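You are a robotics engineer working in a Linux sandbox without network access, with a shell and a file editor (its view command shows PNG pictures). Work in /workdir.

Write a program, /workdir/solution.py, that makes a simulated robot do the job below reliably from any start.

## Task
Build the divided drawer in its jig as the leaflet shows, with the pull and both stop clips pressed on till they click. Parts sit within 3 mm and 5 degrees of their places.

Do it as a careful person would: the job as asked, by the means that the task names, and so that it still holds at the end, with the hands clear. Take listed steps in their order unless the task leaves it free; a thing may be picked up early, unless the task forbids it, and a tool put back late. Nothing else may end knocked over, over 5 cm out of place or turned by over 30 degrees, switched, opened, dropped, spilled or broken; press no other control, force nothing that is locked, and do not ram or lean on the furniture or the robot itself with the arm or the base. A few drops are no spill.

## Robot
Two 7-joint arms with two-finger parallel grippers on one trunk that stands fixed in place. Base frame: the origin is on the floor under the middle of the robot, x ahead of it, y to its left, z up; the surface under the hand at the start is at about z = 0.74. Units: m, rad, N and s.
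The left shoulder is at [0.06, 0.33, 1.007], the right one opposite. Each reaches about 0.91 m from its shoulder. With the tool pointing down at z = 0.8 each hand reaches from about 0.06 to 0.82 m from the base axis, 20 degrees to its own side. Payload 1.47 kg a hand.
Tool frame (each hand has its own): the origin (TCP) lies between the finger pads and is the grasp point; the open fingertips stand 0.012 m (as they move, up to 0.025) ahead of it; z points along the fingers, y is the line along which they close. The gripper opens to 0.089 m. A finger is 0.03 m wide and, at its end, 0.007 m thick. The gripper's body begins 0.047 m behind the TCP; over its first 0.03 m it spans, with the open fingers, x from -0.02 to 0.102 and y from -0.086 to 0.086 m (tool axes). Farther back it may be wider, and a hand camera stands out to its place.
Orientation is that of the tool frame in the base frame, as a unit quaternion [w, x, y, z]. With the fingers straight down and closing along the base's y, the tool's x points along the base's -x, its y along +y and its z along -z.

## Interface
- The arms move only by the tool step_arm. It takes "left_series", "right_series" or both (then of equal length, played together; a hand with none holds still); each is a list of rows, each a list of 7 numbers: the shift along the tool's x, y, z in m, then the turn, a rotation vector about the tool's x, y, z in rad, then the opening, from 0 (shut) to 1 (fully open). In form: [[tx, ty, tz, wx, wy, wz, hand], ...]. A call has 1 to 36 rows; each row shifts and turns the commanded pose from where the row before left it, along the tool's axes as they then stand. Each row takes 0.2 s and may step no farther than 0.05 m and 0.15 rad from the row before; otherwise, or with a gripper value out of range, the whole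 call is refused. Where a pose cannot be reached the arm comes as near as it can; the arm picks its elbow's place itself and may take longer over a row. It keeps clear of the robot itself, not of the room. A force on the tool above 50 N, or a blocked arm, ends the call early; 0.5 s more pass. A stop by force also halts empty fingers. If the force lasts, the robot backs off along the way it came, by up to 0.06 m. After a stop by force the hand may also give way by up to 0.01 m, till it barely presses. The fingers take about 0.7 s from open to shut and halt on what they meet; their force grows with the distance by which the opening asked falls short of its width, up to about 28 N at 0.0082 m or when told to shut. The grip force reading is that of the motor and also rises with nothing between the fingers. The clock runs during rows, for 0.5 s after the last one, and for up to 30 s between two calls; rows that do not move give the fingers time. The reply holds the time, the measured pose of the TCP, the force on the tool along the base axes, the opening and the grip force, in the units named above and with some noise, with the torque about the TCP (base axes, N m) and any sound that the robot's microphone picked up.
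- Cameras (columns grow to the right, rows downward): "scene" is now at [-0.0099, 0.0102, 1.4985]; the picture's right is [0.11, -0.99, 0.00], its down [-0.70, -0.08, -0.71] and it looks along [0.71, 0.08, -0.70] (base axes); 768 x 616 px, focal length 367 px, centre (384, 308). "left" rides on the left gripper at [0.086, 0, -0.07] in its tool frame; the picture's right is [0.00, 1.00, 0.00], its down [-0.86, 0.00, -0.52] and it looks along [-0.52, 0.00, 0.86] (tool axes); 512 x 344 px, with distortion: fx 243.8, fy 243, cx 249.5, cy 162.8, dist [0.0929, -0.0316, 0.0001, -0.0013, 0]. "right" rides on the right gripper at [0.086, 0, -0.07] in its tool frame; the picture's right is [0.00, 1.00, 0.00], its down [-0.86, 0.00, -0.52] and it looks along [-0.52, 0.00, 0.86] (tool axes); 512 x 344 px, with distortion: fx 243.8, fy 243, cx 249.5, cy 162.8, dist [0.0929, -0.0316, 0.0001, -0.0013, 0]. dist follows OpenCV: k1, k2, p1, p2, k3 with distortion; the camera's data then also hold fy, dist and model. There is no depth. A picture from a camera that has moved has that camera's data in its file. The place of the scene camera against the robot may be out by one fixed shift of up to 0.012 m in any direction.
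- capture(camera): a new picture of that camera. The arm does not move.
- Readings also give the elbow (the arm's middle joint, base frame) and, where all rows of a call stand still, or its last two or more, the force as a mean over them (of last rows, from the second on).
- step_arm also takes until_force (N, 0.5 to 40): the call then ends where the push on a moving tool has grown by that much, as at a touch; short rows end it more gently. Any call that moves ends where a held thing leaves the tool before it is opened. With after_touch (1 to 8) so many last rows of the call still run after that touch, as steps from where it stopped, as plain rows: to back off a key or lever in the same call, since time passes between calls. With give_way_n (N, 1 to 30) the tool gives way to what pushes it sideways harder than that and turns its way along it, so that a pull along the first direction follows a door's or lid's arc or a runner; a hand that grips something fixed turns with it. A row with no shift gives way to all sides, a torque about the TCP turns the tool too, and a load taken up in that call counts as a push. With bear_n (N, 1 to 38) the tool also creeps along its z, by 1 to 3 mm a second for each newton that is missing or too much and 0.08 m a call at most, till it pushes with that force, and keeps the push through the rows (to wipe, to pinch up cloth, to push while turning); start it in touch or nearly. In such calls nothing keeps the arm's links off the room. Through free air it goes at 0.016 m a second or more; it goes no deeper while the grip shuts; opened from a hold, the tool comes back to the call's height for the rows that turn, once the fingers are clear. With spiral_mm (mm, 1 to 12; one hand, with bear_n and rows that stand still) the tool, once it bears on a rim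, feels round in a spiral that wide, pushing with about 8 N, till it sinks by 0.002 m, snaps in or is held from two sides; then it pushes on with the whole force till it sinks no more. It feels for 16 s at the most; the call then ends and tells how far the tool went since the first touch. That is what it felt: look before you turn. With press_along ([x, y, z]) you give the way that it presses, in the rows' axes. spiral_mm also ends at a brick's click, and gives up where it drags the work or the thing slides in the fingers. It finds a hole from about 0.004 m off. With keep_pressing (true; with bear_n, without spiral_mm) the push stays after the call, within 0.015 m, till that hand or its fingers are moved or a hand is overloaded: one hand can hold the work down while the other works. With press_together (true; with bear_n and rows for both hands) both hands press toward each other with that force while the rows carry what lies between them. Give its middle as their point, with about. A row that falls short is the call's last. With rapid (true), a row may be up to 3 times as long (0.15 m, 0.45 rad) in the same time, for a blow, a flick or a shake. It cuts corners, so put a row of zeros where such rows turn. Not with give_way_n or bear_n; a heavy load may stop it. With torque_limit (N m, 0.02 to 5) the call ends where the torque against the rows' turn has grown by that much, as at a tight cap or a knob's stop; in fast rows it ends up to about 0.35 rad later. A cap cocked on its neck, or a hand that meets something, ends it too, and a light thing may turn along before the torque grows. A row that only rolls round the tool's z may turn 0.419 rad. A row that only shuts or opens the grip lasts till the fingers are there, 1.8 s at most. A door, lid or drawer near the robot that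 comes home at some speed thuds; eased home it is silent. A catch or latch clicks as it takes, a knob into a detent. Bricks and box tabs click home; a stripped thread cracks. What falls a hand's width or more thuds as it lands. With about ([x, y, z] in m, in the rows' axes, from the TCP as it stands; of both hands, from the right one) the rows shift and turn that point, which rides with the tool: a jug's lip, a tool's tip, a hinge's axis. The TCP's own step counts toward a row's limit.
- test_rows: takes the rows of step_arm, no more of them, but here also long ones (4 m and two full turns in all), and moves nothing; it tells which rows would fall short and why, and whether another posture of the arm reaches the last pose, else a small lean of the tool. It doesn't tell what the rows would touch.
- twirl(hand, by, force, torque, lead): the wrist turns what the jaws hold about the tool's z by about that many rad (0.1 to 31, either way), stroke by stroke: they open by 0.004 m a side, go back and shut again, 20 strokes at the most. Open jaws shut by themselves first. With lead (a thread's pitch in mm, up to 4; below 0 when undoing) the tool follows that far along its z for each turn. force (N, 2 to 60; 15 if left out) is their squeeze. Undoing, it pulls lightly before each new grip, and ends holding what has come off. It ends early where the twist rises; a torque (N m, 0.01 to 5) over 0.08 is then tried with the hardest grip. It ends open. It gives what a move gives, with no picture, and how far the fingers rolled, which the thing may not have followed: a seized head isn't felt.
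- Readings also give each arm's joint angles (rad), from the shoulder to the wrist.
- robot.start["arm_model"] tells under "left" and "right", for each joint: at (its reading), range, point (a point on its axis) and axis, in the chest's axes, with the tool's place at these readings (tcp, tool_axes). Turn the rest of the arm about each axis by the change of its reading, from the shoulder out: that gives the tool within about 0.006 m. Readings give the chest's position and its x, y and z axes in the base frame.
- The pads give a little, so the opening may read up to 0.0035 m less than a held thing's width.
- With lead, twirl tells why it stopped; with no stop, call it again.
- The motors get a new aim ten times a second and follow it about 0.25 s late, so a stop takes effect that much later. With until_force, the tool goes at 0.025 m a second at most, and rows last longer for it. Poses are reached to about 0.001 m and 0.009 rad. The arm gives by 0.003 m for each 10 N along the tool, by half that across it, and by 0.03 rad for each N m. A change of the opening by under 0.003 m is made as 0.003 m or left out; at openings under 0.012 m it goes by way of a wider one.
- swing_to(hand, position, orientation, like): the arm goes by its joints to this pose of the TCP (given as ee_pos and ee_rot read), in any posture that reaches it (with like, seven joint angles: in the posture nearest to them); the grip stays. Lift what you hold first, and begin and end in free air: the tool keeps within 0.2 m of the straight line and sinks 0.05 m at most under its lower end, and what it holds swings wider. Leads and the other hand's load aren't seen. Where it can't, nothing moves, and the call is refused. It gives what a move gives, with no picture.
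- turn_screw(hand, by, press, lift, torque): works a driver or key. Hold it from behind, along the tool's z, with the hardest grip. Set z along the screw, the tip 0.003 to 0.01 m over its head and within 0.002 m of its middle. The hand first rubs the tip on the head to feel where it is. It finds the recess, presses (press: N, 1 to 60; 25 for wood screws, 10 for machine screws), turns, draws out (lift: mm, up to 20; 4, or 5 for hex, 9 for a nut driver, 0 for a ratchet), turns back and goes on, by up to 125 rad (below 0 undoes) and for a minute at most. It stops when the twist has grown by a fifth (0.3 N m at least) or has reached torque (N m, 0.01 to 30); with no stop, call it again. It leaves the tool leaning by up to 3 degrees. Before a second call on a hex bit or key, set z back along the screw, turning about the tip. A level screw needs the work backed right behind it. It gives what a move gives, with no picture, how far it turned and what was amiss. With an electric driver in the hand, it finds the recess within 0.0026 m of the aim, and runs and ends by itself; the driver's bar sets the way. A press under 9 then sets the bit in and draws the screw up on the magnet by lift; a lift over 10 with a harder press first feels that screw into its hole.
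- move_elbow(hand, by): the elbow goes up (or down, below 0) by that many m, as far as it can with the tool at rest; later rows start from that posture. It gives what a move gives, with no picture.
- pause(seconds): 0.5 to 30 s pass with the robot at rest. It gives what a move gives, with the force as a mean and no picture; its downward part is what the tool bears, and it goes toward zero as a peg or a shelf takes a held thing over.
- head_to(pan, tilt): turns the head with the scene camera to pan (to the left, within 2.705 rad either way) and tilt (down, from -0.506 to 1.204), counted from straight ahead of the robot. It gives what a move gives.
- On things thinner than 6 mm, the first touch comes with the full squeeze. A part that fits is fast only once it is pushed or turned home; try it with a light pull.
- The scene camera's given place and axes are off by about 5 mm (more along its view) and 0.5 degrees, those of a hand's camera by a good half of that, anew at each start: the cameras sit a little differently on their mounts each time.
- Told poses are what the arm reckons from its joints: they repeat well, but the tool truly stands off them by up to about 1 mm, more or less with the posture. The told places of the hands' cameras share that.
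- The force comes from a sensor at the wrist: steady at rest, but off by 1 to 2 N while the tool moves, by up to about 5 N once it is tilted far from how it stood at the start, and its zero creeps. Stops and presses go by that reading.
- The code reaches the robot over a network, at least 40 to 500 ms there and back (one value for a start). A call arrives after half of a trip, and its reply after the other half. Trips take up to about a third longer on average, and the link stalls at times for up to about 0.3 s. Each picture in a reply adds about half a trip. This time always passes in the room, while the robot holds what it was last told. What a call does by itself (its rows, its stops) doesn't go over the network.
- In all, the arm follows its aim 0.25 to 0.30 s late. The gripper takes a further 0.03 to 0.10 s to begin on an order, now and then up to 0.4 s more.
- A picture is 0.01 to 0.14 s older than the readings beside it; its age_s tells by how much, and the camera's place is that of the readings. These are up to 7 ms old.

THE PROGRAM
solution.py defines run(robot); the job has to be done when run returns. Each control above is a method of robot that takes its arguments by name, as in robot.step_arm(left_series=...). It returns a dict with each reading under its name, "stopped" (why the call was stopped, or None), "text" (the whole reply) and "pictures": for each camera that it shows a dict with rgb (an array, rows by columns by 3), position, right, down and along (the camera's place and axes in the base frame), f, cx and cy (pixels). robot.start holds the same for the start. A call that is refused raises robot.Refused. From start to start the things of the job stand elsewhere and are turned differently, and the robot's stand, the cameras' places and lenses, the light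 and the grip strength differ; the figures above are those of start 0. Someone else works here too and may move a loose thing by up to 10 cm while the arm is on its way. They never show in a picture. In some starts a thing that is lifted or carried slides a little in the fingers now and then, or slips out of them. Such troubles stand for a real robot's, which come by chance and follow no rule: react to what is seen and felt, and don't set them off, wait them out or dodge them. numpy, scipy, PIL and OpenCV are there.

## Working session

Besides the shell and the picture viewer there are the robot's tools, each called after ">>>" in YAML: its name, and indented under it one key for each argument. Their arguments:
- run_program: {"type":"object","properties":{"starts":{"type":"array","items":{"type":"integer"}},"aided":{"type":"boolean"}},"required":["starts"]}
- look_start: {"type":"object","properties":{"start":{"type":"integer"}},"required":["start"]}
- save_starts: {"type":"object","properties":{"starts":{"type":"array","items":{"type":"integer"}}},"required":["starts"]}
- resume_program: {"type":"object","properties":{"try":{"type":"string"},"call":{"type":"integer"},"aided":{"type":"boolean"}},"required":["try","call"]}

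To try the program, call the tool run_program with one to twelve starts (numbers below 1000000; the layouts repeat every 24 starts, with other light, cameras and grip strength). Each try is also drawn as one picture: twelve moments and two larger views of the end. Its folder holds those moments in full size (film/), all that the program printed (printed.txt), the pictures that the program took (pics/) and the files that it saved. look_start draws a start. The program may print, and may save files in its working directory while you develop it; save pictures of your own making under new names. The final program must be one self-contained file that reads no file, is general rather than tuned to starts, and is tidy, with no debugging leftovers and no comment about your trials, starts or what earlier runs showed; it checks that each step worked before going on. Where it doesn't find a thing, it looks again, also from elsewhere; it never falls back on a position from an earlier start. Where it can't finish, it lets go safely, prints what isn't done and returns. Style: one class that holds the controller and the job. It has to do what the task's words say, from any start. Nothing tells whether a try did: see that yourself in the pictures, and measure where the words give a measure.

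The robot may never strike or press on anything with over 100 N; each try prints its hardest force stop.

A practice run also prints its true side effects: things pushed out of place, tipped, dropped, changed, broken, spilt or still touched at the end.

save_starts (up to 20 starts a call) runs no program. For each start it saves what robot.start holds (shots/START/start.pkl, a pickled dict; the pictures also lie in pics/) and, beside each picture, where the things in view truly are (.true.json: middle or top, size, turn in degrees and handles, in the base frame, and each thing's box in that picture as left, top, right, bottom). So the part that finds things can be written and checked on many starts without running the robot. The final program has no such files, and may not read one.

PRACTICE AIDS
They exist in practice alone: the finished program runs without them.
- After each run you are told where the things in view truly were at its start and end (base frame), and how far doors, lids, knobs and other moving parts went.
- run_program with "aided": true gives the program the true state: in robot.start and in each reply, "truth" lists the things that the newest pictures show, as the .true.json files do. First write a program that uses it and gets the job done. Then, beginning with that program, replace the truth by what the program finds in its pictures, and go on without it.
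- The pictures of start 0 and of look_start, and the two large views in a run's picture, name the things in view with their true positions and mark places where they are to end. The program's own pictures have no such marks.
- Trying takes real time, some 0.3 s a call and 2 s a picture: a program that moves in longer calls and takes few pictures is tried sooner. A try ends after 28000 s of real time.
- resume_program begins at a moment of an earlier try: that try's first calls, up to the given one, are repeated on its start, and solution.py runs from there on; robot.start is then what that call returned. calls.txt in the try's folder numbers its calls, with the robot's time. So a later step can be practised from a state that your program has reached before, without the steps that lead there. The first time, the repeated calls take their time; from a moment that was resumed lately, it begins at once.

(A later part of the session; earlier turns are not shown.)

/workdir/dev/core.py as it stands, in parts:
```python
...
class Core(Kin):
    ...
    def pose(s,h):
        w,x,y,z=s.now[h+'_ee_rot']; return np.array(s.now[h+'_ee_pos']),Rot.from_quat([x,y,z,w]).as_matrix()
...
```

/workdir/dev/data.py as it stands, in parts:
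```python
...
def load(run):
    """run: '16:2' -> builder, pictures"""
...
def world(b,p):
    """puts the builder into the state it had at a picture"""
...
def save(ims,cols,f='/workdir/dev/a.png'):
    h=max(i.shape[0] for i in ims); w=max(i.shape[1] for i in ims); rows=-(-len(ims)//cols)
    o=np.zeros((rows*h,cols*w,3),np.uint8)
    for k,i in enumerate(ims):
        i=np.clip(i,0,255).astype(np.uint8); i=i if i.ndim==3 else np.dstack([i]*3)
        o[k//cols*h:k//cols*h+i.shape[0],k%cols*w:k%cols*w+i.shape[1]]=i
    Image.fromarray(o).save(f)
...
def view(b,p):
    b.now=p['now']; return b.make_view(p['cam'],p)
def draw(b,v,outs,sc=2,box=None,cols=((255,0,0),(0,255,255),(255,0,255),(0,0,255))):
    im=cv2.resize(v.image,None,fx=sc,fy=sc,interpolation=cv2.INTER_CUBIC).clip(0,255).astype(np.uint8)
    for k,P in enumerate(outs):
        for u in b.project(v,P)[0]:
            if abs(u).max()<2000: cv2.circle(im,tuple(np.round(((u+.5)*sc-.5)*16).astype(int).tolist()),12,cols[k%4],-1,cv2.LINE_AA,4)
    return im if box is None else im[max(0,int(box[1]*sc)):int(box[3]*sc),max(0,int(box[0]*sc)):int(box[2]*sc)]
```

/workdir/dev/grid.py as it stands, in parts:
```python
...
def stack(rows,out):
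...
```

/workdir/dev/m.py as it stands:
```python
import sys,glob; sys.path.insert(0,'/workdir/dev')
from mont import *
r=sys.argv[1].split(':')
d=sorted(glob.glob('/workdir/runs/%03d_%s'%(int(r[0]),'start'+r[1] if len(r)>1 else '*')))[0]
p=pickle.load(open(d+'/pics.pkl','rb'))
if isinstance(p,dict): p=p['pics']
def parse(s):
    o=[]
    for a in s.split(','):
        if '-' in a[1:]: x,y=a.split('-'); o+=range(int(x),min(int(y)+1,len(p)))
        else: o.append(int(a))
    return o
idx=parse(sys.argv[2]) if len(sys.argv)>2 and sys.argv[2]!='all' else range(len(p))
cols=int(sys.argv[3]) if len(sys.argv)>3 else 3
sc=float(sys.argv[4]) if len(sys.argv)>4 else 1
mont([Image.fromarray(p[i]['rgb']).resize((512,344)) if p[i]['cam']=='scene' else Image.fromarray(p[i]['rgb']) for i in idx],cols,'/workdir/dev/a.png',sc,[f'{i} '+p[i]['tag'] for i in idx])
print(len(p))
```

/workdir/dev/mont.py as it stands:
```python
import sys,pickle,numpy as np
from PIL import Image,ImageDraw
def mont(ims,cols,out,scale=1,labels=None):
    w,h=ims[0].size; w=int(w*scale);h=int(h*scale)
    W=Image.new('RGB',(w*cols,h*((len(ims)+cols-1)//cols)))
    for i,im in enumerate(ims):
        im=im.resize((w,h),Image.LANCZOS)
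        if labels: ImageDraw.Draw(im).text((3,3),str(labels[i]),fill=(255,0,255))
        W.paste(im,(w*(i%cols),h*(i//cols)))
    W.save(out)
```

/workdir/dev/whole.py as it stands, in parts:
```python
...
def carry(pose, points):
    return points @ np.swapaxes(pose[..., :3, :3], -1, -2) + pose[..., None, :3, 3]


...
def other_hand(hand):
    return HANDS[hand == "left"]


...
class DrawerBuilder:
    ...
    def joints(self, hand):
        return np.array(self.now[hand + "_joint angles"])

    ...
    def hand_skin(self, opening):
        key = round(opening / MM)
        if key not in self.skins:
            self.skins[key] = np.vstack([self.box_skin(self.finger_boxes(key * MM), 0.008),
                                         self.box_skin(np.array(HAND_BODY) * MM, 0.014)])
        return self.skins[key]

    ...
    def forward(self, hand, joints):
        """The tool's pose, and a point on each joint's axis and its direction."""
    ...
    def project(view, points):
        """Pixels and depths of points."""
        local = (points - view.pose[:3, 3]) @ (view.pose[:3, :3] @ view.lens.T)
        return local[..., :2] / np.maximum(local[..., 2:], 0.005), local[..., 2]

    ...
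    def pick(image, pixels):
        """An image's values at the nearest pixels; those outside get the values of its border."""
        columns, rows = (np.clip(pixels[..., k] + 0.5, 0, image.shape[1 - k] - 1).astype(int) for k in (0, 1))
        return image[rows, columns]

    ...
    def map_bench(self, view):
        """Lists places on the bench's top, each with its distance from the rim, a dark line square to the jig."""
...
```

```bash
cd /workdir; python3 dev/lg.py runs/019_start7/log.txt | cut -c1-330 | head -40
```

```text
| ID? pull p24 s-0.00 [143 313 747] y-95 t0 err [ 347. -832. 0.] t0 
SURVEY jig [460.1 29.4 740] -0.0 t330 
#123 back L0 | dropped back at [-8 366 139] | FORGET left short divider by review | FORGET far long divider by review | FORGET near long divider by review | ID? back p41 s0.98 [498 239 792] y131 t96 err [-1. 0. 0.] t97 | ID? left short divider p44 s0.72 [499 328 816] y-160 t126 err [-42. -78. -51.] t8 | ID? left short divider p4
#224 back PASS right lean9 w68 off35>-41 
#268 back L0 . . . ok 
#340 front L0 | dropped front at [-9 415 139] | id p86 [436 173 808] y-59 t9 
#367 front L9>0w16@-250,-30 tilt9>0>0 
#392 front L0 | LOOK s0.21 err None | SB front is not where it was R R R R R R R R R R | ID? front p94 s0.45 [131 -17 754] y-90 t122 err [ 194. 17. -746.] t90 | ID? front p97 s0.25 [345 25 781] y-89 t0 err [ -20. -25. -773.] t90 | ID? front p100 s0.28 [345 29 781] y-91 t0 err [ -20. -29. -773.] t90 | ID? front p103 s0.25 [364 28
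#480 left side R0 | dropped left side at [0 -268 135] | id p113 [492 -36 799] y-166 t96 
#509 left side PASS left lean9 w61 off-38>22 
#556 left side L0 . ok 
#585 right side R0 | dropped right side at [-0 -315 136] | FORGET right short divider by review | id p131 [471 -225 806] y-92 t20 | id p134 [456 -191 763] y0 t7 
#619 right side R-11>10w12@-245,-33 tilt21>0>0 | LOOK s0.89 err [-1.1 1.3 -0.3] 
#646 right side L0 | LOOK s1.45 err [-2.7 0.4 -0.5] . | HELD slide [0 0 0] [0 -0 -0] err [ 3.4 1. -0.3] tilt 1 . . . | SEATED right side score 0.80 mis 0.48 truth-est [0.9 -0.4 -0.2] yaw 180.0 tilt 0 t1626 
#758 right short divider L7>0w8@-250,-30 tilt7>0>0 | dropped right short divider at [-4 -220 127] | id p153 [222 -113 744] y-28 t90 
#787 right short divider PASS right lean14 w42 off-37>41 
#828 right short divider L0 . ok 
#861 left short divider PASS left lean0 w8 off45>-20 | LOOK s1.59 err [-32.1 -91.9 0.3] | LOOK s1.62 err [-32.1 -91.9 0.3] | dropped left short divider at [1 -54 266] | FORGET left side by review | ID? left side p172 s0.94 [461 168 784] y177 t0 err [-1. -0. -0.] t0 | ID? left short divider p175 s0.86 [371 55 774] y-138 t104 err 
#912 left side L0 | LOOK s0.88 err [-1.6 -0.7 -0.2] F:close_on | SB grasp on the left side failed | ID? left side p181 s0.94 [461 168 784] y177 t0 err [-1. -0. -0.] t0 
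#937 left side L0 F:close_on | SB grasp on the left side failed | ID? left side p187 s0.99 [461 168 784] y177 t0 err [-1. 1. -0.] t0 
#958 left side L0 F:close_on | SB grasp on the left side failed | id p193 [461 169 784] y177 t0 
#979 left side L0 F:close_on | SB grasp on the left side failed | FAIL SKIP left side 
#991 left short divider PASS right lean19 w42 off-73>0 | LOOK s0.87 err [ 83.1 -68.5 1.7] | LOOK s0.84 err [ 83. -68.6 1.7] 
#1032 left short divider L0 | LOOK s1.38 err [249.7 -14.2 14. ] | LOOK s1.39 err [249.9 -14.2 14. ] | HELD slide [-0 0 -0] [0 -0 0] err [ -0.9 -87.3 -80.5] tilt 0 | HELD slide [0.1 -0.1 14] [-0 -1 -0] err [ 1.6 -87. -51.1] tilt 0 | HELD slide [-0 0 0] [0 0 -0] err [ -1.3 -86.5 -65.1] tilt 0 | HELD slide [-0 -0 0] [0 0 0] err [ 2
#1400 left short divider L0 | LOOK s1.41 err [251.9 -14.5 14. ] | LOOK s1.33 err [251.9 -14.5 14. ] | HELD slide [-0 0 -0] [-0 0 0] err [ 0. -86.6 -81.1] tilt 0 | HELD slide [0 0 -0] [-0 0 0] err [ 1.8 -87.6 -64.7] tilt 0 | HELD slide [0 -0 0] [0 0 -0] err [ -0.6 -84.8 -64.4] tilt 0 | HELD slide [0 0 0] [0 0 0] err [ 1.5 -87.9 -
#1741 left short divider L0 | LOOK s1.47 err [250.9 -14.2 14. ] | LOOK s1.38 err [251. -14.2 14. ] | HELD slide [-0 -0 -0] [0 0 -0] err [ -0.2 -87. -80.8] tilt 0 | HELD slide [0 -0 0] [0 -0 -0] err [ 1.1 -87.4 -65.7] tilt 0 | HELD slide [0 0 0] [0 -0 0] err [ -0.3 -86. -64.6] tilt 0 | HELD slide [0 0 0] [0 -0 -0] err [ 1.2 -87.5
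#2086 left short divider L0 | LOOK s1.44 err [249.8 -16.9 14. ] | LOOK s1.38 err [250. -16.8 14. ] | HELD slide [0 -0 0] [0 -0 0] err [ 0.4 -87.2 -80.5] tilt 0 | HELD slide [0 -0 0] [-0 0 0] err [ 1.1 -87. -64.6] tilt 0 | HELD slide [0 -0 0] [-0 -0 0] err [ -1.6 -84.9 -65.8] tilt 0 | HELD slide [-0 -0 0] [-0 -0 -0] err [ 1.4 -87
#2392 left short divider L0 | LOOK s1.40 err [251.3 -13.4 14. ] | LOOK s1.35 err [251.5 -13.4 14. ] | HELD slide [-0 0 -0] [-0 -0 0] err [ 0.2 -87. -80.8] tilt 0 | HELD slide [-0 0 0] [0 0 -0] err [ -0. -87.4 -65.4] tilt 0 | HELD slide [-0 -0 0] [-0 -0 0] err [ -1.6 -84.5 -65.1] tilt 0 | HELD slide [0 0 0] [0 -0 0] err [ 2.2 -88
```

```bash
cd /workdir; sed -n '/^367 /,/^400 /p' runs/019_start7/log.txt | cut -c1-190; python3 dev/m.py 19:7 86,89,90,91,92,93 3 0.8
```

```text
367 pic 88 left inspect < find:front < review:front
IDENT front from [415. 101. 760.] pics [86, 87, 88] score 1.35 at [436. 173. 808.] yaw -58.7 tilt 9.1 | truth-est [-0.2  0.3 -0.2] yaw -59.0 tilt 9 cpu 16
MOVE front L9>0w16@-250,-30 tilt9>0>0
368 swing l 0 t884 [433.  167.5 873. ] F [0.3 0.1 0. ] w88.9 
369 step_ l 2 t885 [433.3 167.2 873.1] F [ 0.1 -0.   0. ] w88.9 
370 pic 89 left approach:front < make_move:front < advance:front
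LOOK front 1 score 2.14 moved [-1.2  1.2  0.1] at [435. 174. 808.] yaw -58.7 tilt 9.3 | truth-est [ 0.9 -0.9 -0.3] yaw -59.0 tilt 9
371 step_ l 1 t886 [433.3 167.2 873.1] F [ 0.1  0.  -0. ] w31.9 
372 step_ l 2 t887 [432.6 168.2 871.3] F [0.2 0.2 0.1] w31.9 
373 pic 90 left approach:front < make_move:front < advance:front
LOOK front 2 score 2.15 moved [-0.  0.  0.] at [435. 174. 808.] yaw -58.7 tilt 9.3 | truth-est [ 0.9 -0.9 -0.3] yaw -59.0 tilt 9
374 step_ l 3 t889 [432.6 168.1 871.4] F [0.1 0.1 0. ] w31.9 
375 step_ l 9 t891 [434.5 170.1 835.3] F [ 0.5 -0.1  0.2] w31.9 {'until_force': 6} T [-1.  6.  2.]
376 step_ l 2 t892 [434.4 169.9 835.7] F [ 0.3 -0.1  0.1] w31.9 
377 step_ l 3 t894 [434.3 169.9 835.6] F [ 0.1 -0.3  0.4] w16.0 
378 step_ l 5 t896 [434.3 170.1 871.4] F [-0.2  0.2 -2.1] w16.0 {'until_force': 15} T [-5. -3. -1.]
379 step_ l 4 t897 [434.6 170.  928.5] F [-0.2  0.3 -2.1] w16.0 
380 step_ l 13 t900 [209.4   1.3 906.3] F [ 0.2  0.1 -1.9] w16.0 
381 step_ l 2 t901 [209.7   1.4 906.3] F [ 0.3 -0.  -2. ] w16.0 
382 step_ l 8 t903 [208.8   0.8 827. ] F [ 0.3  0.  -2.1] w16.0 
383 step_ l 3 t904 [211.   -0.5 826.9] F [ 0.2 -0.1 -1.9] w16.0 
384 step_ l 3 t906 [209.8   0.7 826.5] F [ 0.1 -0.1 -1.9] w16.0 
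385 step_ l 22 t911 [209.4   0.3 793.9] F [ 0.1  0.  -1.8] w16.0 {'until_force': 3} T [ 0.  0. -1.]
386 step_ l 3 t912 [209.4   0.3 793.9] F [ 0.1 -0.   0.1] w32.3  heard: thud
387 step_ l 5 t914 [209.5   0.5 828.7] F [ 0.1 -0.1  0.2] w32.3 
388 step_ l 3 t915 [209.4   0.8 869. ] F [ 0.1  0.  -0.2] w32.3 
389 swing l 0 t917 [372.  187.8 934.2] F [0.2 0.1 0.1] w32.3 
390 swing l 0 t920 [357.5 415.2 996.6] F [0.1 0.  0.1] w32.3 
391 swing l 0 t922 [ 200.2  549.6 1052.9] F [0.1 0.  0.2] w32.3 
392 pic 91 scene glance < review < advance:right clip
MOVE front L0
393 swing l 0 t925 [357.3 416.9 997.7] F [ 0.2 -0.3  0.1] w32.3 
394 swing l 0 t927 [372.7 186.1 935.7] F [0.1 0.3 0.3] w32.3 
395 swing l 0 t929 [209.9  -0.  869.3] F [-0.1  0.   0.1] w32.3 
396 step_ l 2 t931 [210.1   0.2 869.3] F [ 0. -0.  0.] w88.9 
397 pic 92 left approach:front < make_move:front < advance:front
FORGET front by look_at
LOOK front 1 score 0.21 moved [ 4. -1.  0.] no pose
SETBACK the front is not where it was
398 swing l 0 t933 [372.7 188.7 935.1] F [ 0.  -0.3  0.1] w88.9 
399 swing l 0 t936 [357.7 417.3 996.5] F [-0.1 -0.2 -0.1] w88.9 
400 swing l 0 t938 [ 200.6  549.7 1052.5] F [ 0.  -0.1  0.2] w88.9 
298
```

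View /workdir/dev/a.png

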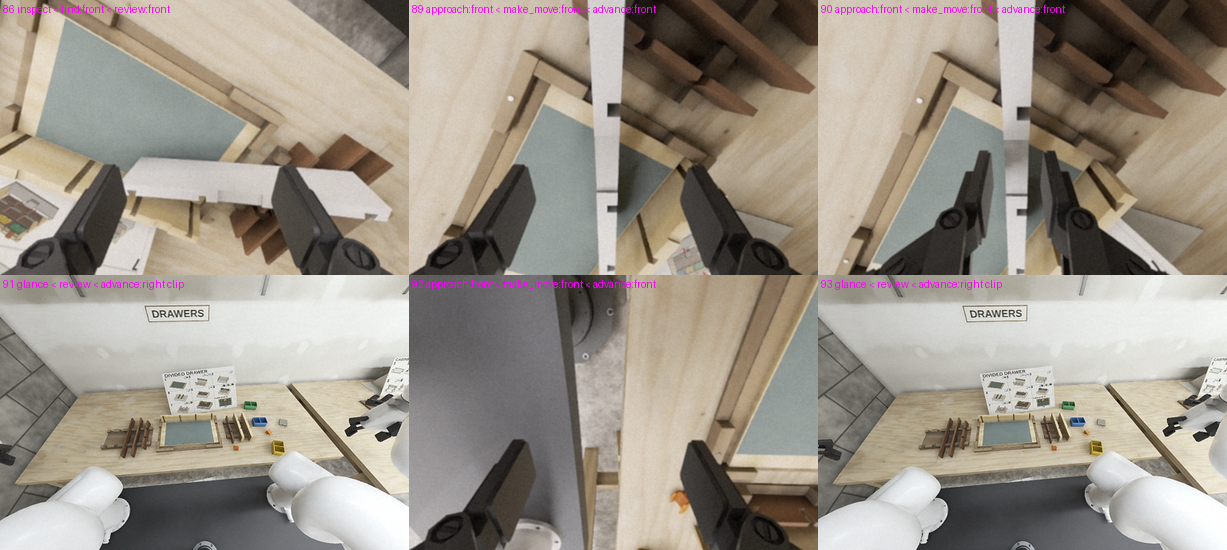

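```bash
cd /workdir; cat > dev/t20.py <<'E'
from data import *
runs=sorted(glob.glob('/workdir/runs/01[6-9]_start*/pics.pkl'))
for f in runs:
    a=f.split('/')[3]; run='%d:%s'%(int(a[:3]),a.split('start')[1])
    try: b,P=load(run)
    except Exception as e: print(run,'x',e); continue
    p=next((p for p in P[1:] if p['cam']=='scene' and 'world' in p),None)
    if p is None: continue
    world(b,p); b.mounts.update(p.get('mounts',{})); v=view(b,P[0])
    xs,ys=np.arange(-0.36,-0.13,0.005),np.arange(-1,1,0.005)
    grid=carry(b.jig.pose,np.stack(np.meshgrid(xs,ys,0,indexing='ij'),-1)[:,:,0])
    br=b.pick(v.tones[...,2],b.project(v,grid)[0]); al=np.percentile(br[:,np.abs(ys)<.6],70,axis=1)
    b.map_bench(v); rel=carry(inv(b.jig.pose),np.c_[b.bare[:,:2],0*b.bare[:,0]])
    print(run,'jig %.0f'%(b.jig.pose[0,3]*1e3),'x',rel[:,0].min().round(3),'y',rel[:,1].min().round(2),rel[:,1].max().round(2),' '.join('%d'%round(-100*x) for x in al[8:36]))
E
python3 dev/t20.py 2>&1 | cut -c1-170
```

```text
16:11 jig 710 x -0.23 y -0.75 0.74 69 70 68 69 71 71 70 68 69 69 68 68 70 59 21 16 17 15 -4 -14 -14 -13 -13 -13 -12 -11 -12 -11
16:13 jig 710 x -0.23 y -0.75 0.75 70 72 70 70 71 72 71 70 69 70 69 68 71 57 23 20 19 17 -7 -15 -15 -14 -15 -14 -14 -13 -14 -14
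16:19 jig 710 x -0.23 y -0.75 0.75 70 72 70 69 72 72 71 70 70 69 69 68 69 58 26 21 22 19 0 -10 -10 -9 -9 -9 -7 -8 -8 -8
16:2 jig 660 x -0.23 y -0.74 0.75 55 54 56 55 57 57 57 56 54 58 57 57 56 56 33 11 12 13 -1 -9 -10 -9 -9 -9 -9 -8 -8 -7
16:20 jig 560 x -0.23 y -0.74 0.75 35 41 47 50 50 52 54 56 59 65 66 65 67 67 66 38 21 19 3 -8 -8 -9 -9 -9 -7 -7 -8 -8
16:21 jig 660 x -0.23 y -0.74 0.75 62 64 65 64 65 66 66 63 63 67 66 65 64 64 38 16 18 17 -1 -11 -10 -10 -9 -9 -7 -8 -8 -8
16:4 jig 610 x -0.23 y -0.74 0.75 56 57 58 60 63 64 66 67 68 68 69 69 69 66 59 23 17 19 0 -8 -8 -8 -8 -8 -7 -7 -7 -7
16:8 jig 710 x -0.23 y -0.74 0.75 77 79 77 76 77 77 77 76 76 75 75 75 77 67 30 26 27 23 3 -7 -7 -6 -6 -6 -4 -4 -5 -4
18:13 jig 710 x -0.23 y -0.75 0.74 71 74 73 72 72 74 73 72 71 71 72 71 72 68 34 20 21 21 4 -12 -13 -13 -12 -13 -12 -11 -12 -12
18:20 jig 561 x -0.23 y -0.75 0.74 35 44 49 52 52 55 56 58 61 67 67 69 68 69 69 48 20 21 10 -6 -6 -7 -7 -7 -6 -5 -6 -6
19:0 jig 610 x -0.23 y -0.75 0.74 59 60 61 64 66 67 69 70 71 70 70 72 70 69 49 20 20 17 -5 -9 -9 -9 -9 -9 -8 -7 -7 -7
19:1 jig 411 x -0.32 y -0.74 0.74 12 7 0 -3 -4 -5 -5 -6 -7 -7 -8 -8 -8 -8 -8 -7 -8 -7 -8 -8 -7 -7 -6 -5 -3 -2 -3 -4
19:10 jig 459 x -0.23 y -0.75 0.75 -6 -6 -6 -5 -5 -5 -4 -4 -4 -1 2 5 10 13 18 22 12 11 -2 -5 -4 -4 -3 -3 -3 -2 -2 -2
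19:20 jig 561 x -0.23 y -0.75 0.74 35 44 49 51 52 55 56 58 61 66 67 69 68 68 68 47 20 21 10 -6 -6 -7 -7 -7 -6 -5 -6 -6
19:7 jig 460 x -0.59 y -0.74 0.75 -14 -15 -15 -15 -15 -16 -15 -15 -14 -14 -14 -13 -10 -8 -7 -4 -1 0 -4 -11 -10 -10 -10 -9 -8 -8 -8 -7
```

```bash
cd /workdir; cat > dev/t21.py <<'E'
from data import *
ims=[]
for run,k in (('19:1',0),('19:7',0),('19:10',0),('19:0',0)):
    b,P=load(run)
    p=next((p for p in P[1:] if p['cam']=='scene' and 'world' in p),None)
    world(b,p); b.mounts.update(p.get('mounts',{})); v=view(b,P[k])
    line=carry(b.jig.pose,np.array([(-.23,y,0) for y in np.arange(-.8,.81,.1)]))
    ims.append(draw(b,v,[line],1,(60,330,708,616)))
save(ims,2)
E
python3 dev/t21.py
```

```text
(no output)
```

View /workdir/dev/a.png

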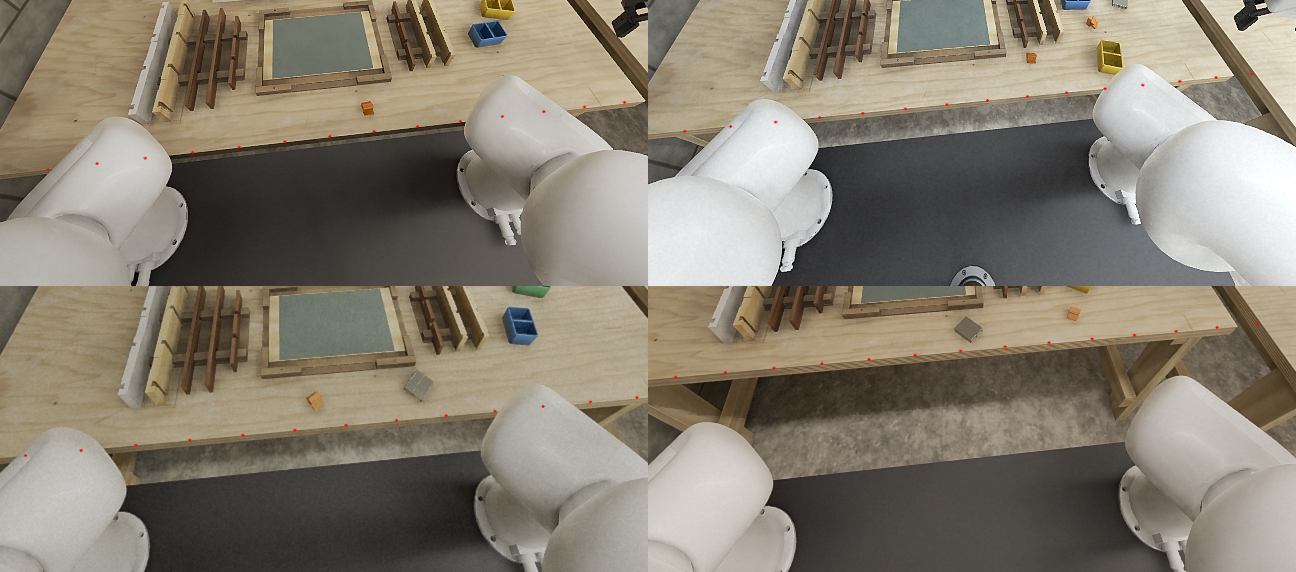

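```bash
cd /workdir; cat > dev/t20.py <<'E'
from data import *
def prof(b,v,tag):
    xs,ys=np.arange(-0.30,-0.15,0.005),np.arange(-1,1,0.005)
    grid=carry(b.jig.pose,np.stack(np.meshgrid(xs,ys,0,indexing='ij'),-1)[:,:,0])
    mid=np.abs(grid[0,:,1])<.15
    T=np.median(b.pick(v.tones,b.project(v,grid)[0])[:,mid],axis=1)
    print(tag,'jig %.0f'%(b.jig.pose[0,3]*1e3),' '.join('%d'%round(-100*x) for x in T[6:22,2]),'|',' '.join('%d'%round(100*x) for x in (T[:,1]-T[:,0])[6:22]))
for run in ('19:1','19:7','19:10','19:0','18:20','16:8'):
    b,P=load(run)
    p=next((p for p in P[1:] if p['cam']=='scene' and 'world' in p),None)
    world(b,p); b.mounts.update(p.get('mounts',{})); prof(b,view(b,P[0]),run)
E
python3 dev/t20.py 2>&1 | cut -c1-170; python3 - <<'E'
import json,glob
for n in range(24):
    t=json.load(open(glob.glob(f'/workdir/shots/{n}/pics/*scene*.true.json')[0]))
    t=t if isinstance(t,list) else t.get('things',t)
    j=[x for x in t if 'jig' in x['name']]
    print(n,[round(x*1e3) for x in (j[0].get('centre') or j[0].get('middle'))][:2] if j else None,end='; ')
E
```

```text
19:1 jig 411 107 105 104 104 99 63 81 112 12 3 4 1 2 4 4 1 | 20 20 20 20 15 9 2 -19 2 -1 -1 1 -1 -3 -4 1
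19:7 jig 460 44 47 46 47 47 47 31 23 9 -9 -8 -8 -8 -6 -5 -6 | 9 9 8 9 9 7 -4 -10 -3 4 4 4 4 2 0 2
19:10 jig 459 48 55 53 56 59 55 33 28 4 -2 -1 -2 0 0 1 -1 | 5 4 3 2 2 -1 -11 -14 -1 2 1 2 1 0 0 2
19:0 jig 610 78 77 75 75 56 25 25 21 -2 -7 -6 -7 -5 -3 -2 -4 | 0 0 0 -2 -10 -10 -13 -11 2 6 6 6 4 2 1 3
18:20 jig 561 75 77 73 72 73 54 26 27 15 -4 -3 -4 -4 -2 -1 -3 | 0 0 0 0 -1 -9 -10 -12 -5 3 4 4 4 2 1 2
16:8 jig 710 79 79 80 71 35 31 31 29 7 -5 -5 -5 -4 -3 -1 -2 | -6 -6 -8 -15 -11 -16 -16 -14 -2 5 5 5 5 3 1 2
0 None; 1 None; 2 None; 3 None; 4 None; 5 None; 6 None; 7 None; 8 None; 9 None; 10 None; 11 None; 12 None; 13 None; 14 None; 15 None; 16 None; 17 None; 18 None; 19 None; 20 None; 21 None; 22 None; 23 None; 
```

```bash
cd /workdir; tail -22 runs/019_start7/log.txt | cut -c1-170; echo; python3 dev/lg.py runs/019_start10/log.txt | cut -c1-260 | awk 'NR<=44'
```

```text
HELD left short divider slide [0. 0. 0.] [ 0. -0. -0.] at [463.  71. 840.] yaw 0.0 tilt 0.1 | truth-est [ -2.9 -85.3 -65. ] yaw 0.0 tilt 0
2682 step_ l 3 t4796 [463.2  75.9 855.2] F [0.6 0.4 0.4] w8.0 
2683 step_ l 3 t4797 [463.1  75.8 853.9] F [0.5 0.3 0.1] w8.0 
2684 step_ l 3 t4798 [463.2  75.7 854.7] F [0.5 0.4 0. ] w8.0 
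2685 step_ l 14 t4801 [463.7  75.6 848.9] F [1.  0.3 1.2] w8.0 {'until_force': 3} STOP:touch T [-5. -3.  3.]
2686 step_ l 1 t4802 [462.3  76.  855. ] F [0.8 0.1 0.8] w8.0 
SETBACK the left short divider did not go in
FAIL gave up the left short divider did not go in
2687 step_ l 2 t4803 [462.3  76.3 881.8] F [0.2 0.5 0.1] w8.0 
2688 step_ l 12 t4807 [208.6   0.5 880.9] F [0.4 0.2 0.7] w8.0 
2689 step_ l 2 t4808 [209.3   0.1 880.9] F [0.6 0.2 0.5] w8.0 
2690 step_ l 8 t4810 [208.8   0.3 801.2] F [0.8 0.3 0.1] w8.0 
2691 step_ l 3 t4811 [210.   -1.5 800.2] F [0.6 0.3 0. ] w8.0 
2692 step_ l 3 t4812 [209.9  -0.3 800. ] F [ 0.8  0.3 -0. ] w8.0 
2693 step_ l 3 t4814 [210.1  -0.4 800.7] F [0.8 0.4 0. ] w8.0 
2694 step_ l 22 t4818 [210.   -0.8 776.2] F [0.6 0.5 0.8] w8.0 {'until_force': 3} STOP:touch T [-7. 21.  0.]
2695 step_ l 3 t4820 [209.9  -0.7 776.2] F [0.6 0.4 0.6] w23.9 
2696 step_ l 5 t4821 [208.9   0.2 810.8] F [0.8 0.2 0.7] w23.9 
2697 step_ l 4 t4822 [208.9   0.2 870.4] F [0.7 0.4 0.7] w23.9 
2698 swing l 0 t4825 [371.5 186.3 935.9] F [0.6 0.  0.6] w23.9 
2699 swing l 0 t4827 [356.6 416.3 997.8] F [0.5 0.3 0.9] w23.9 
2700 swing l 0 t4828 [ 200.   550.2 1052.3] F [0.8 0.2 0.7] w23.9 

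| ID? pull p24 s1.84 [294 -230 747] y-46 t180 err [-1. -1. 0.] t0 
SURVEY jig [459 -71.2 740] -0.1 t288 
#105 back L0 . | HELD slide [0 0 -0] [0 3 0] err [ 0.3 -0.6 0.6] tilt 1 ok 
#155 front L0 | dropped front at [-10 415 139] | id p45 [396 76 770] y-35 t88 
#180 front PASS left lean3 w68 off30>-42 
#220 front R0 . ok 
#251 left side R0 . ok 
#284 right side R0 | dropped right side at [-0 -315 135] | id p69 [472 -368 774] y-129 t110 
#309 right side PASS right lean26 w61 off-73>0 
#347 right side L0 | LOOK s0.83 err [-0.5 2. -0.5] . | SEATED right side score 1.10 mis 0.12 truth-est [2.2 0.2 -0.2] yaw 180.0 tilt 0 t797 
#378 right short divider R0 | dropped right short divider at [-2 -222 125] | id p87 [467 -148 789] y-173 t90 
#403 right short divider PASS left lean10 w42 off-42>22 
#444 right short divider R0 . ok 
#475 left short divider R0 | dropped left short divider at [-5 222 126] | id p105 [470 77 806] y-178 t21 
#505 left short divider R11>-10w8@180,53 tilt21>0>0 
#532 left short divider L0 . ok 
#563 far long divider L0 . ok 
#592 near long divider L0 . ok 
#628 green bin R0 . | FAIL NOT SEATED green bin score 1.83 mis 0.91 at [521 16 776] yaw 89.9 tilt 0.0 | truth-est [0.7 0.6 0.3] yaw 90.0 tilt 0 t1290 | SB green bin does not sit right | id p135 [522 15 776] y-90 t0 
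#674 yellow bin R0 | LOOK s2.14 err [ 1.3 2.7 -0. ] . ok 
#706 blue bin R0 . ok 
#735 pull L-25>65w50@140,273 tilt180>90>90 R R R R R | LOOK s1.05 err [ 2.7 0.3 -0.4] F:close_on | SB grasp on the pull failed | id p154 [294 -231 747] y134 t0 
#776 pull L20 | dropped pull at [-167 -159 111] | id p161 [307 -206 747] y160 t0 
#805 pull L0 . ok 
#848 left clip L59>-40w24@180,82 tilt119>20>0 | dropped left clip at [-181 56 116] | id p173 [295 -28 750] y-93 t119 
#878 left clip L59>-40w24@180,82 tilt119>20>0 | id p179 [639 -4 754] y0 t0 
#919 left clip R0 . | SEATED left clip score 1.69 mis 0.48 truth-est [0.9 2.4 0] yaw -90.0 tilt 0 t1812 
#957 right clip R-34>65w24@180,36 tilt119>20>0 | dropped right clip at [180 -285 115] | id p191 [634 -238 750] y-180 t119 
#983 right clip R0>0w24@180,58 tilt119>119>119 | id p197 [639 -13 750] y-180 t119 
#1019 right clip L59>-35w24@-167,260 tilt119>25>0 | id p203 [282 189 754] y-91 t0 
#1059 right clip R10 . ok ok ok ok | SEATED right side score 0.68 mis 0.14 truth-est [1.2 1.2 -0.2] yaw -180.0 tilt 0 t2113 ok ok ok ok ok ok | FAIL NOT SEATED blue bin score 2.84 mis 1.06 at [521 -159 776] yaw 89.9 tilt 0.0 | truth-est [-0 0 0.3] yaw 90.0 til
```

```bash
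cd /workdir; sed -n '/^735 /,/^762 /p' runs/019_start10/log.txt | cut -c1-170; for s in 0 20; do python3 dev/lg.py runs/019_start$s/log.txt | grep -E '^#[0-9]+ (pull|left clip|right clip)' | cut -c1-230 | head -22; echo; done
```

```text
735 pic 150 scene glance < review < advance:right clip
MOVE pull L-25>65w50@140,273 tilt180>90>90
736 swing l 0 t1436 [ 483.7  306.2 1072.3] F [0.4 1.1 0.7] w88.8 
737 swing_to REFUSED it found no way there; nothing moved
738 step_ l 5 t1438 [ 511.7  199.1 1047.1] F [0.3 1.3 0.6] w88.8 
739 swing_to REFUSED it found no way there; nothing moved
740 step_ l 6 t1440 [ 507.7   79.1 1013.6] F [0.3 1.3 0.7] w88.8 
741 swing_to REFUSED it found no way there; nothing moved
742 step_ l 6 t1442 [467.7 -43.2 972. ] F [0.2 1.2 0.7] w88.8 
743 swing_to REFUSED it found no way there; nothing moved
744 step_ l 6 t1444 [ 391.3 -153.3  923.5] F [-0.2  0.9  0.6] w88.8 
745 swing_to REFUSED it found no way there; nothing moved
746 step_ l 6 t1446 [ 282.5 -240.8  870.1] F [-0.2  0.6  0.5] w88.8 
747 step_ l 1 t1448 [ 281.7 -241.7  869.4] F [-0.3  0.6  0.5] w88.8 
748 step_ l 2 t1448 [ 281.9 -241.6  869.5] F [-0.3  0.5  0.4] w88.8 
749 pic 151 left approach:pull < make_move:pull < advance:pull
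LOOK pull 1 score 1.07 moved [-3.1 -1.1  0.4] at [ 290. -231.  747.] yaw -46.8 tilt 179.4 | truth-est [ 2.6  0.2 -0.4] yaw 134.0 tilt 0
750 step_ l 1 t1450 [ 281.9 -241.6  869.4] F [-0.4  0.4  0.4] w64.1 
751 step_ l 6 t1452 [ 280.7 -241.5  844. ] F [-0.4  0.7  0.4] w64.1  left hand out of reach, approached as far as the arm can: row 3 (row 3: the arm would meet the other 
752 pic 152 left approach:pull < make_move:pull < advance:pull
LOOK pull 2 score 1.05 moved [-0.1 -0.1  0. ] at [ 290. -231.  747.] yaw -46.5 tilt 179.4 | truth-est [ 2.7  0.3 -0.4] yaw 134.0 tilt 0
753 step_ l 3 t1453 [ 280.7 -241.5  844.1] F [-0.4  0.6  0.4] w64.1 
754 step_ l 5 t1454 [ 280.7 -241.5  844.1] F [-0.3  0.6  0.5] w64.1  left hand out of reach, approached as far as the arm can: row 1 (row 1: the arm would meet the other 
755 step_ l 5 t1455 [ 280.7 -241.5  844.1] F [-0.3  0.7  0.4] w64.1  left hand out of reach, approached as far as the arm can: row 1 (row 1: the arm would meet the other 
756 step_ l 5 t1456 [ 280.7 -241.5  844.1] F [-0.4  0.7  0.4] w64.1  left hand out of reach, approached as far as the arm can: row 1 (row 1: the arm would meet the other 
757 step_ l 9 t1456 [ 280.8 -241.6  843.1] F [-0.3  0.7  0.4] w64.1 {'until_force': 6} left hand out of reach, approached as far as the arm can: row 1 (row 1: the arm wou
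758 step_ l 2 t1457 [ 280.8 -241.6  843.1] F [-0.3  0.7  0.4] w64.1 
759 step_ l 3 t1459 [ 280.8 -241.7  843.2] F [-0.4  0.7  0.4] w0.0 
760 step_ l 2 t1461 [ 280.9 -241.7  843.2] F [-0.4  0.7  0.4] w64.1 
761 step_ l 3 t1462 [ 281.2 -241.7  878.8] F [-0.3  0.5  0.6] w64.1 
FORGET pull by close_on
SETBACK the grasp on the pull failed
762 step_ l 12 t1466 [ 285.2 -240.5 1053.6] F [-0.6  0.6  0.3] w64.1 
#702 pull R0 | dropped pull at [-180 -124 113] | id p151 [462 -7 747] y-4 t0 
#735 pull R0 | LOOK s0.65 err [-0.1 0.6 -0. ] . ok 
#775 left clip R59>-40w24@-179,-270 tilt119>20>0 | id p163 [424 -179 754] y30 t0 
#810 left clip L0 . ok 
#855 right clip L-34>65w24@-200,-246 tilt119>20>0 | id p175 [410 -182 754] y1 t0 
#891 right clip R10 | #904 stopped in row 5 (right hand): the held thing left the tool; the comma | SB right clip slipped out of the fingers | ID? right clip p182 s0.27 [475 -6 776] y99 t155 err [ 3. 26. -21.] t100 | id p187 [478 
#933 right clip R-23>-15w23@-200,-268 tilt98>90>90 | id p193 [410 -193 752] y-88 t90 
#968 right clip L-25>65w23@-217,-280 tilt90>0>0 | LOOK s0.96 err [-1.1 3.2 0.4] | LOOK s0.88 err [-1.1 3.6 0.4] R R R R R 
#1010 right clip L10 | LOOK s-0.19 err None | SB right clip is not where it was | ID? right clip p201 s0.15 [707 -10 815] y90 t0 err [ 1. 179. -0.] t0 R | SB right clip is nowhere to be seen | FAIL SKIP right clip ok ok ok | SEATE

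#2229 pull R0 | dropped pull at [-167 -396 113] | id p239 [525 -157 759] y-44 t150 
#2259 pull R32>-30w50@-170,-254 tilt150>90>90 | id p245 [382 -229 761] y120 t90 
#2296 pull L-40>50w50@-186,-250 tilt90>0>0 R R R R R F:close_on | SB grasp on the pull failed | id p251 [382 -229 761] y120 t90 
#2339 pull L-40>50w50@-186,-250 tilt90>0>0 R R R R R F:close_on | SB grasp on the pull failed | id p257 [382 -229 761] y120 t90 
#2382 pull L-40>50w50@-186,-250 tilt90>0>0 R R R R R F:close_on | SB grasp on the pull failed | id p263 [382 -229 761] y120 t90 
#2425 pull L-40>50w50@-186,-250 tilt90>0>0 R R R R R F:close_on | SB grasp on the pull failed | FAIL SKIP pull 
#2457 left clip R0>0w24@-192,-270 tilt119>119>119 | dropped left clip at [99 -439 115] | id p272 [507 -348 750] y151 t119 
#2482 left clip R-34>65w24@-190,-294 tilt119>20>0 
#2487 left clip R-35>65w24@-190,-296 tilt120>20>0 | id p280 [372 -252 750] y3 t119 
#2520 left clip R59>-40w24@-179,-290 tilt119>20>0 | id p286 [435 -306 750] y-138 t119 
#2551 left clip L59>-40w24@-210,-259 tilt119>20>0 | ID? left clip p292 s1.24 [375 -231 760] y-142 t56 err [-0. -1. 3.] t55 
#2585 left clip L31>-25w23@-194,-272 tilt56>0>0 | LOOK s1.11 err [-0.8 -0.4 2.9] | LOOK s1.44 err [-0.7 -0.4 2.9] F:close_on | SB grasp on the left clip failed | ID? left clip p298 s1.35 [375 -232 760] y-141 t56 err [-1. 0. 3.] t5
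#2610 left clip L30>-25w23@-194,-272 tilt55>0>0 | LOOK s1.22 err [-0.6 0.6 2.7] | LOOK s1.36 err [-0.6 0.5 2.7] F:close_on | SB grasp on the left clip failed | ID? left clip p304 s1.29 [374 -232 760] y-142 t56 err [-0. 0. 3.] t49 
#2635 left clip L31>-25w23@-194,-272 tilt56>0>0 | LOOK s1.26 err [-0.7 0.4 2.8] | LOOK s1.50 err [-0.5 0.5 2.8] F:close_on | SB grasp on the left clip failed | ID? left clip p310 s1.30 [374 -232 760] y-142 t55 err [-0. 0. 3.] t50 
#2661 left clip L30>-25w23@-194,-272 tilt55>0>0 F:close_on | SB grasp on the left clip failed | FAIL SKIP left clip 
#2677 right clip R54>-40w24@-180,-288 tilt119>25>0 | id p319 [373 -236 758] y78 t89 
#2710 right clip R-47>65w24@-190,-299 tilt89>20>0 F:close_on | SB grasp on the right clip failed | id p325 [365 -222 757] y70 t89 
#2734 right clip R-47>65w24@-190,-299 tilt89>20>0 | LOOK s1.87 err [-0. -2.8 2.6] | LOOK s1.42 err [ 0.1 -2.7 2.6] F:close_on | SB grasp on the right clip failed | ID? right clip p331 s1.50 [367 -205 757] y68 t88 err [-1. -0. 3.] 
#2759 right clip R-48>65w24@-190,-299 tilt88>20>0 | LOOK s1.69 err [-0.6 -2.6 3. ] 
#2765 right clip L42>0w23@-194,-264 tilt88>90>90 | LOOK s1.86 err [0.6 1.3 3.3] | LOOK s1.42 err [0.8 1.3 3.3] F:close_on | SB grasp on the right clip failed | ID? right clip p339 s1.52 [372 -217 757] y55 t102 err [-1. 0. 3.] t103
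#2794 right clip L-43>15w23@-196,-260 tilt102>90>90 | LOOK s1.71 err [0.7 2.1 3.1] | LOOK s1.51 err [0.7 2.1 3.1] F:close_on | SB grasp on the right clip failed | FAIL SKIP right clip ok ok ok | SEATED right side score 0.65 mis 0.
```

```bash
cd /workdir; grep -h "would meet" runs/01[5-9]*/log.txt | sed 's/.*(row/(row/' | cut -c1-150 | sed 's/row [0-9]*/row/g' | sort | uniq -c | sort -rn | head; grep -c "REFUSED" runs/01[6-9]*/log.txt | tr '\n' ' '; cat > dev/t22.py <<'E'
from data import *
def seg(a,b,n=12): return np.linspace(a,b,n)
for run,ks in (('19:10',(151,152)),('19:20',(248,249,250,251)),('19:0',(196,197,198))):
    b,P=load(run)
    for k in ks:
        p=P[k]; b.now=p['now']
        if p['cam']=='scene': continue
        h=p['cam']; o=other_hand(h); T,pv,_=b.forward(h,b.joints(h)); To,po,_=b.forward(o,b.joints(o))
        print(run,k,p['tag'][:20],h,b.joints(h)); print('  own',np.round(pv[[3,4,6]]*1e3).tolist(),np.round(T[:3,3]*1e3),'other',np.round(po[[0,3,4]]*1e3).tolist())
        arm=np.vstack([seg(pv[3],pv[4]),seg(pv[6],T[:3,3])]); 
        for nm,s in (('base',seg(po[0]-[0,0,.27],po[0])),('upper',seg(po[0],po[3])),('fore',seg(po[3],po[4]))):
            D=norm(arm[:,None]-s,axis=2); i,j=np.unravel_index(D.argmin(),D.shape); H=carry(T,b.hand_skin(.064)); print('   ',nm,'%.0f'%(D.min()*1e3),i,j,'hand %.0f'%(norm(H[:,None]-s,axis=2).min()*1e3),end='')
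        print()
E
python3 dev/t22.py
```

```text
      7 (row: the arm would meet the other arm; short by 0.012 m and 0.0 rad)
      7 (row: the arm would meet the other arm; short by 0.011 m and 0.0 rad)
      5 (row: the arm would meet the other arm; short by 0.013 m and 0.0 rad)
      3 (row: the arm would meet the other arm; short by 0.014 m and 0.052 rad)
      3 (row: the arm would meet the other arm; short by 0.01 m and 0.0 rad)
      3 (row: the arm would meet the other arm; short by 0.008 m and 0.087 rad)
      1 (row: the arm would meet the other arm; short by 0.007 m and 0.07 rad)
      1 (row: the arm would meet the other arm; short by 0.005 m and 0.052 rad)
      1 (row: the arm would meet the other arm; short by 0.004 m and 0.0 rad) T [ 20. -20.   8.]
      1 (row: the arm would meet the other arm; short by 0.004 m and 0.0 rad) T [ 19. -21.   7.]
runs/016_start11/log.txt:0 runs/016_start13/log.txt:0 runs/016_start19/log.txt:0 runs/016_start2/log.txt:1 runs/016_start20/log.txt:0 runs/016_start21/log.txt:1 runs/016_start4/log.txt:0 runs/016_start8/log.txt:0 runs/017_start13/log.txt:0 runs/017_start20/log.txt:0 runs/017_start9/log.txt:0 runs/018_start13/log.txt:0 runs/018_start20/log.txt:9 runs/018_start9/log.txt:0 runs/019_start0/log.txt:6 runs/019_start1/log.txt:0 runs/019_start10/log.txt:6 runs/019_start11/log.txt:0 runs/019_start12/log.txt:0 runs/019_start20/log.txt:20 runs/019_start5/log.txt:0 runs/019_start7/log.txt:10 19:10 151 approach:pull < make left [ 1.07  0.83  0.45  1.19 -0.67  1.5  -0.79]
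  own [[159.0, 102.0, 1171.0], [204.0, -242.0, 1115.0], [236.0, -285.0, 1004.0]] [ 282. -241.  869.] other [[60.0, -330.0, 1007.0], [-34.0, -196.0, 1256.0], [158.0, -487.0, 1299.0]]
    base 182 12 11 hand 101    upper 182 12 0 hand 110    fore 237 11 5 hand 231
19:10 152 approach:pull < make left [ 0.78  1.08  1.07  1.18 -1.16  1.71 -0.61]
  own [[220.0, 107.0, 1122.0], [216.0, -243.0, 1094.0], [235.0, -285.0, 980.0]] [ 281. -242.  844.] other [[60.0, -330.0, 1007.0], [-34.0, -196.0, 1256.0], [158.0, -487.0, 1299.0]]
    base 181 12 10 hand 100    upper 183 12 0 hand 102    fore 258 11 5 hand 252
19:20 248 approach:pull < make left [ 1.09  0.89  0.38  1.14 -0.95  1.51 -0.99]
  own [[162.0, 92.0, 1153.0], [222.0, -248.0, 1085.0], [280.0, -288.0, 985.0]] [ 364. -239.  870.] other [[60.0, -330.0, 1007.0], [-36.0, -196.0, 1255.0], [157.0, -486.0, 1298.0]]
    base 198 11 11 hand 128    upper 191 11 2 hand 128    fore 267 11 5 hand 274
19:20 249 approach:pull < make left [ 0.85  1.1   0.88  1.13 -1.36  1.69 -0.88]
  own [[211.0, 95.0, 1111.0], [228.0, -251.0, 1052.0], [279.0, -289.0, 947.0]] [ 362. -241.  832.] other [[60.0, -330.0, 1007.0], [-36.0, -196.0, 1255.0], [157.0, -486.0, 1298.0]]
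    base 191 11 11 hand 125    upper 190 11 1 hand 126    fore 294 11 5 hand 302
19:20 251 inspect < find:pull  right [ 0.18 -0.17  0.07  2.58  0.04  0.81 -2.92]
  own [[61.0, -326.0, 1304.0], [340.0, -257.0, 1102.0], [406.0, -241.0, 999.0]] [ 393. -241.  850.] other [[60.0, 330.0, 1007.0], [-35.0, 197.0, 1256.0], [158.0, 487.0, 1299.0]]
    base 655 9 11 hand 585    upper 531 2 11 hand 580    fore 531 2 0 hand 591
19:0 196 approach:right clip  left [0.92 0.39 0.01 1.93 0.51 0.51 2.12]
  own [[157.0, 202.0, 1258.0], [339.0, -41.0, 1081.0], [406.0, -116.0, 1009.0]] [ 408. -179.  873.] other [[60.0, -330.0, 1007.0], [-37.0, -197.0, 1255.0], [156.0, -486.0, 1299.0]]
    base 380 23 6 hand 304    upper 396 11 4 hand 319    fore 407 6 0 hand 414
19:0 197 approach:right clip  left [0.88 0.53 0.07 1.93 0.61 0.36 2.  ]
  own [[181.0, 178.0, 1233.0], [335.0, -49.0, 1015.0], [407.0, -117.0, 942.0]] [ 411. -182.  807.] other [[60.0, -330.0, 1007.0], [-37.0, -197.0, 1255.0], [157.0, -486.0, 1299.0]]
    base 381 23 3 hand 305    upper 392 11 2 hand 341    fore 414 4 0 hand 445
```

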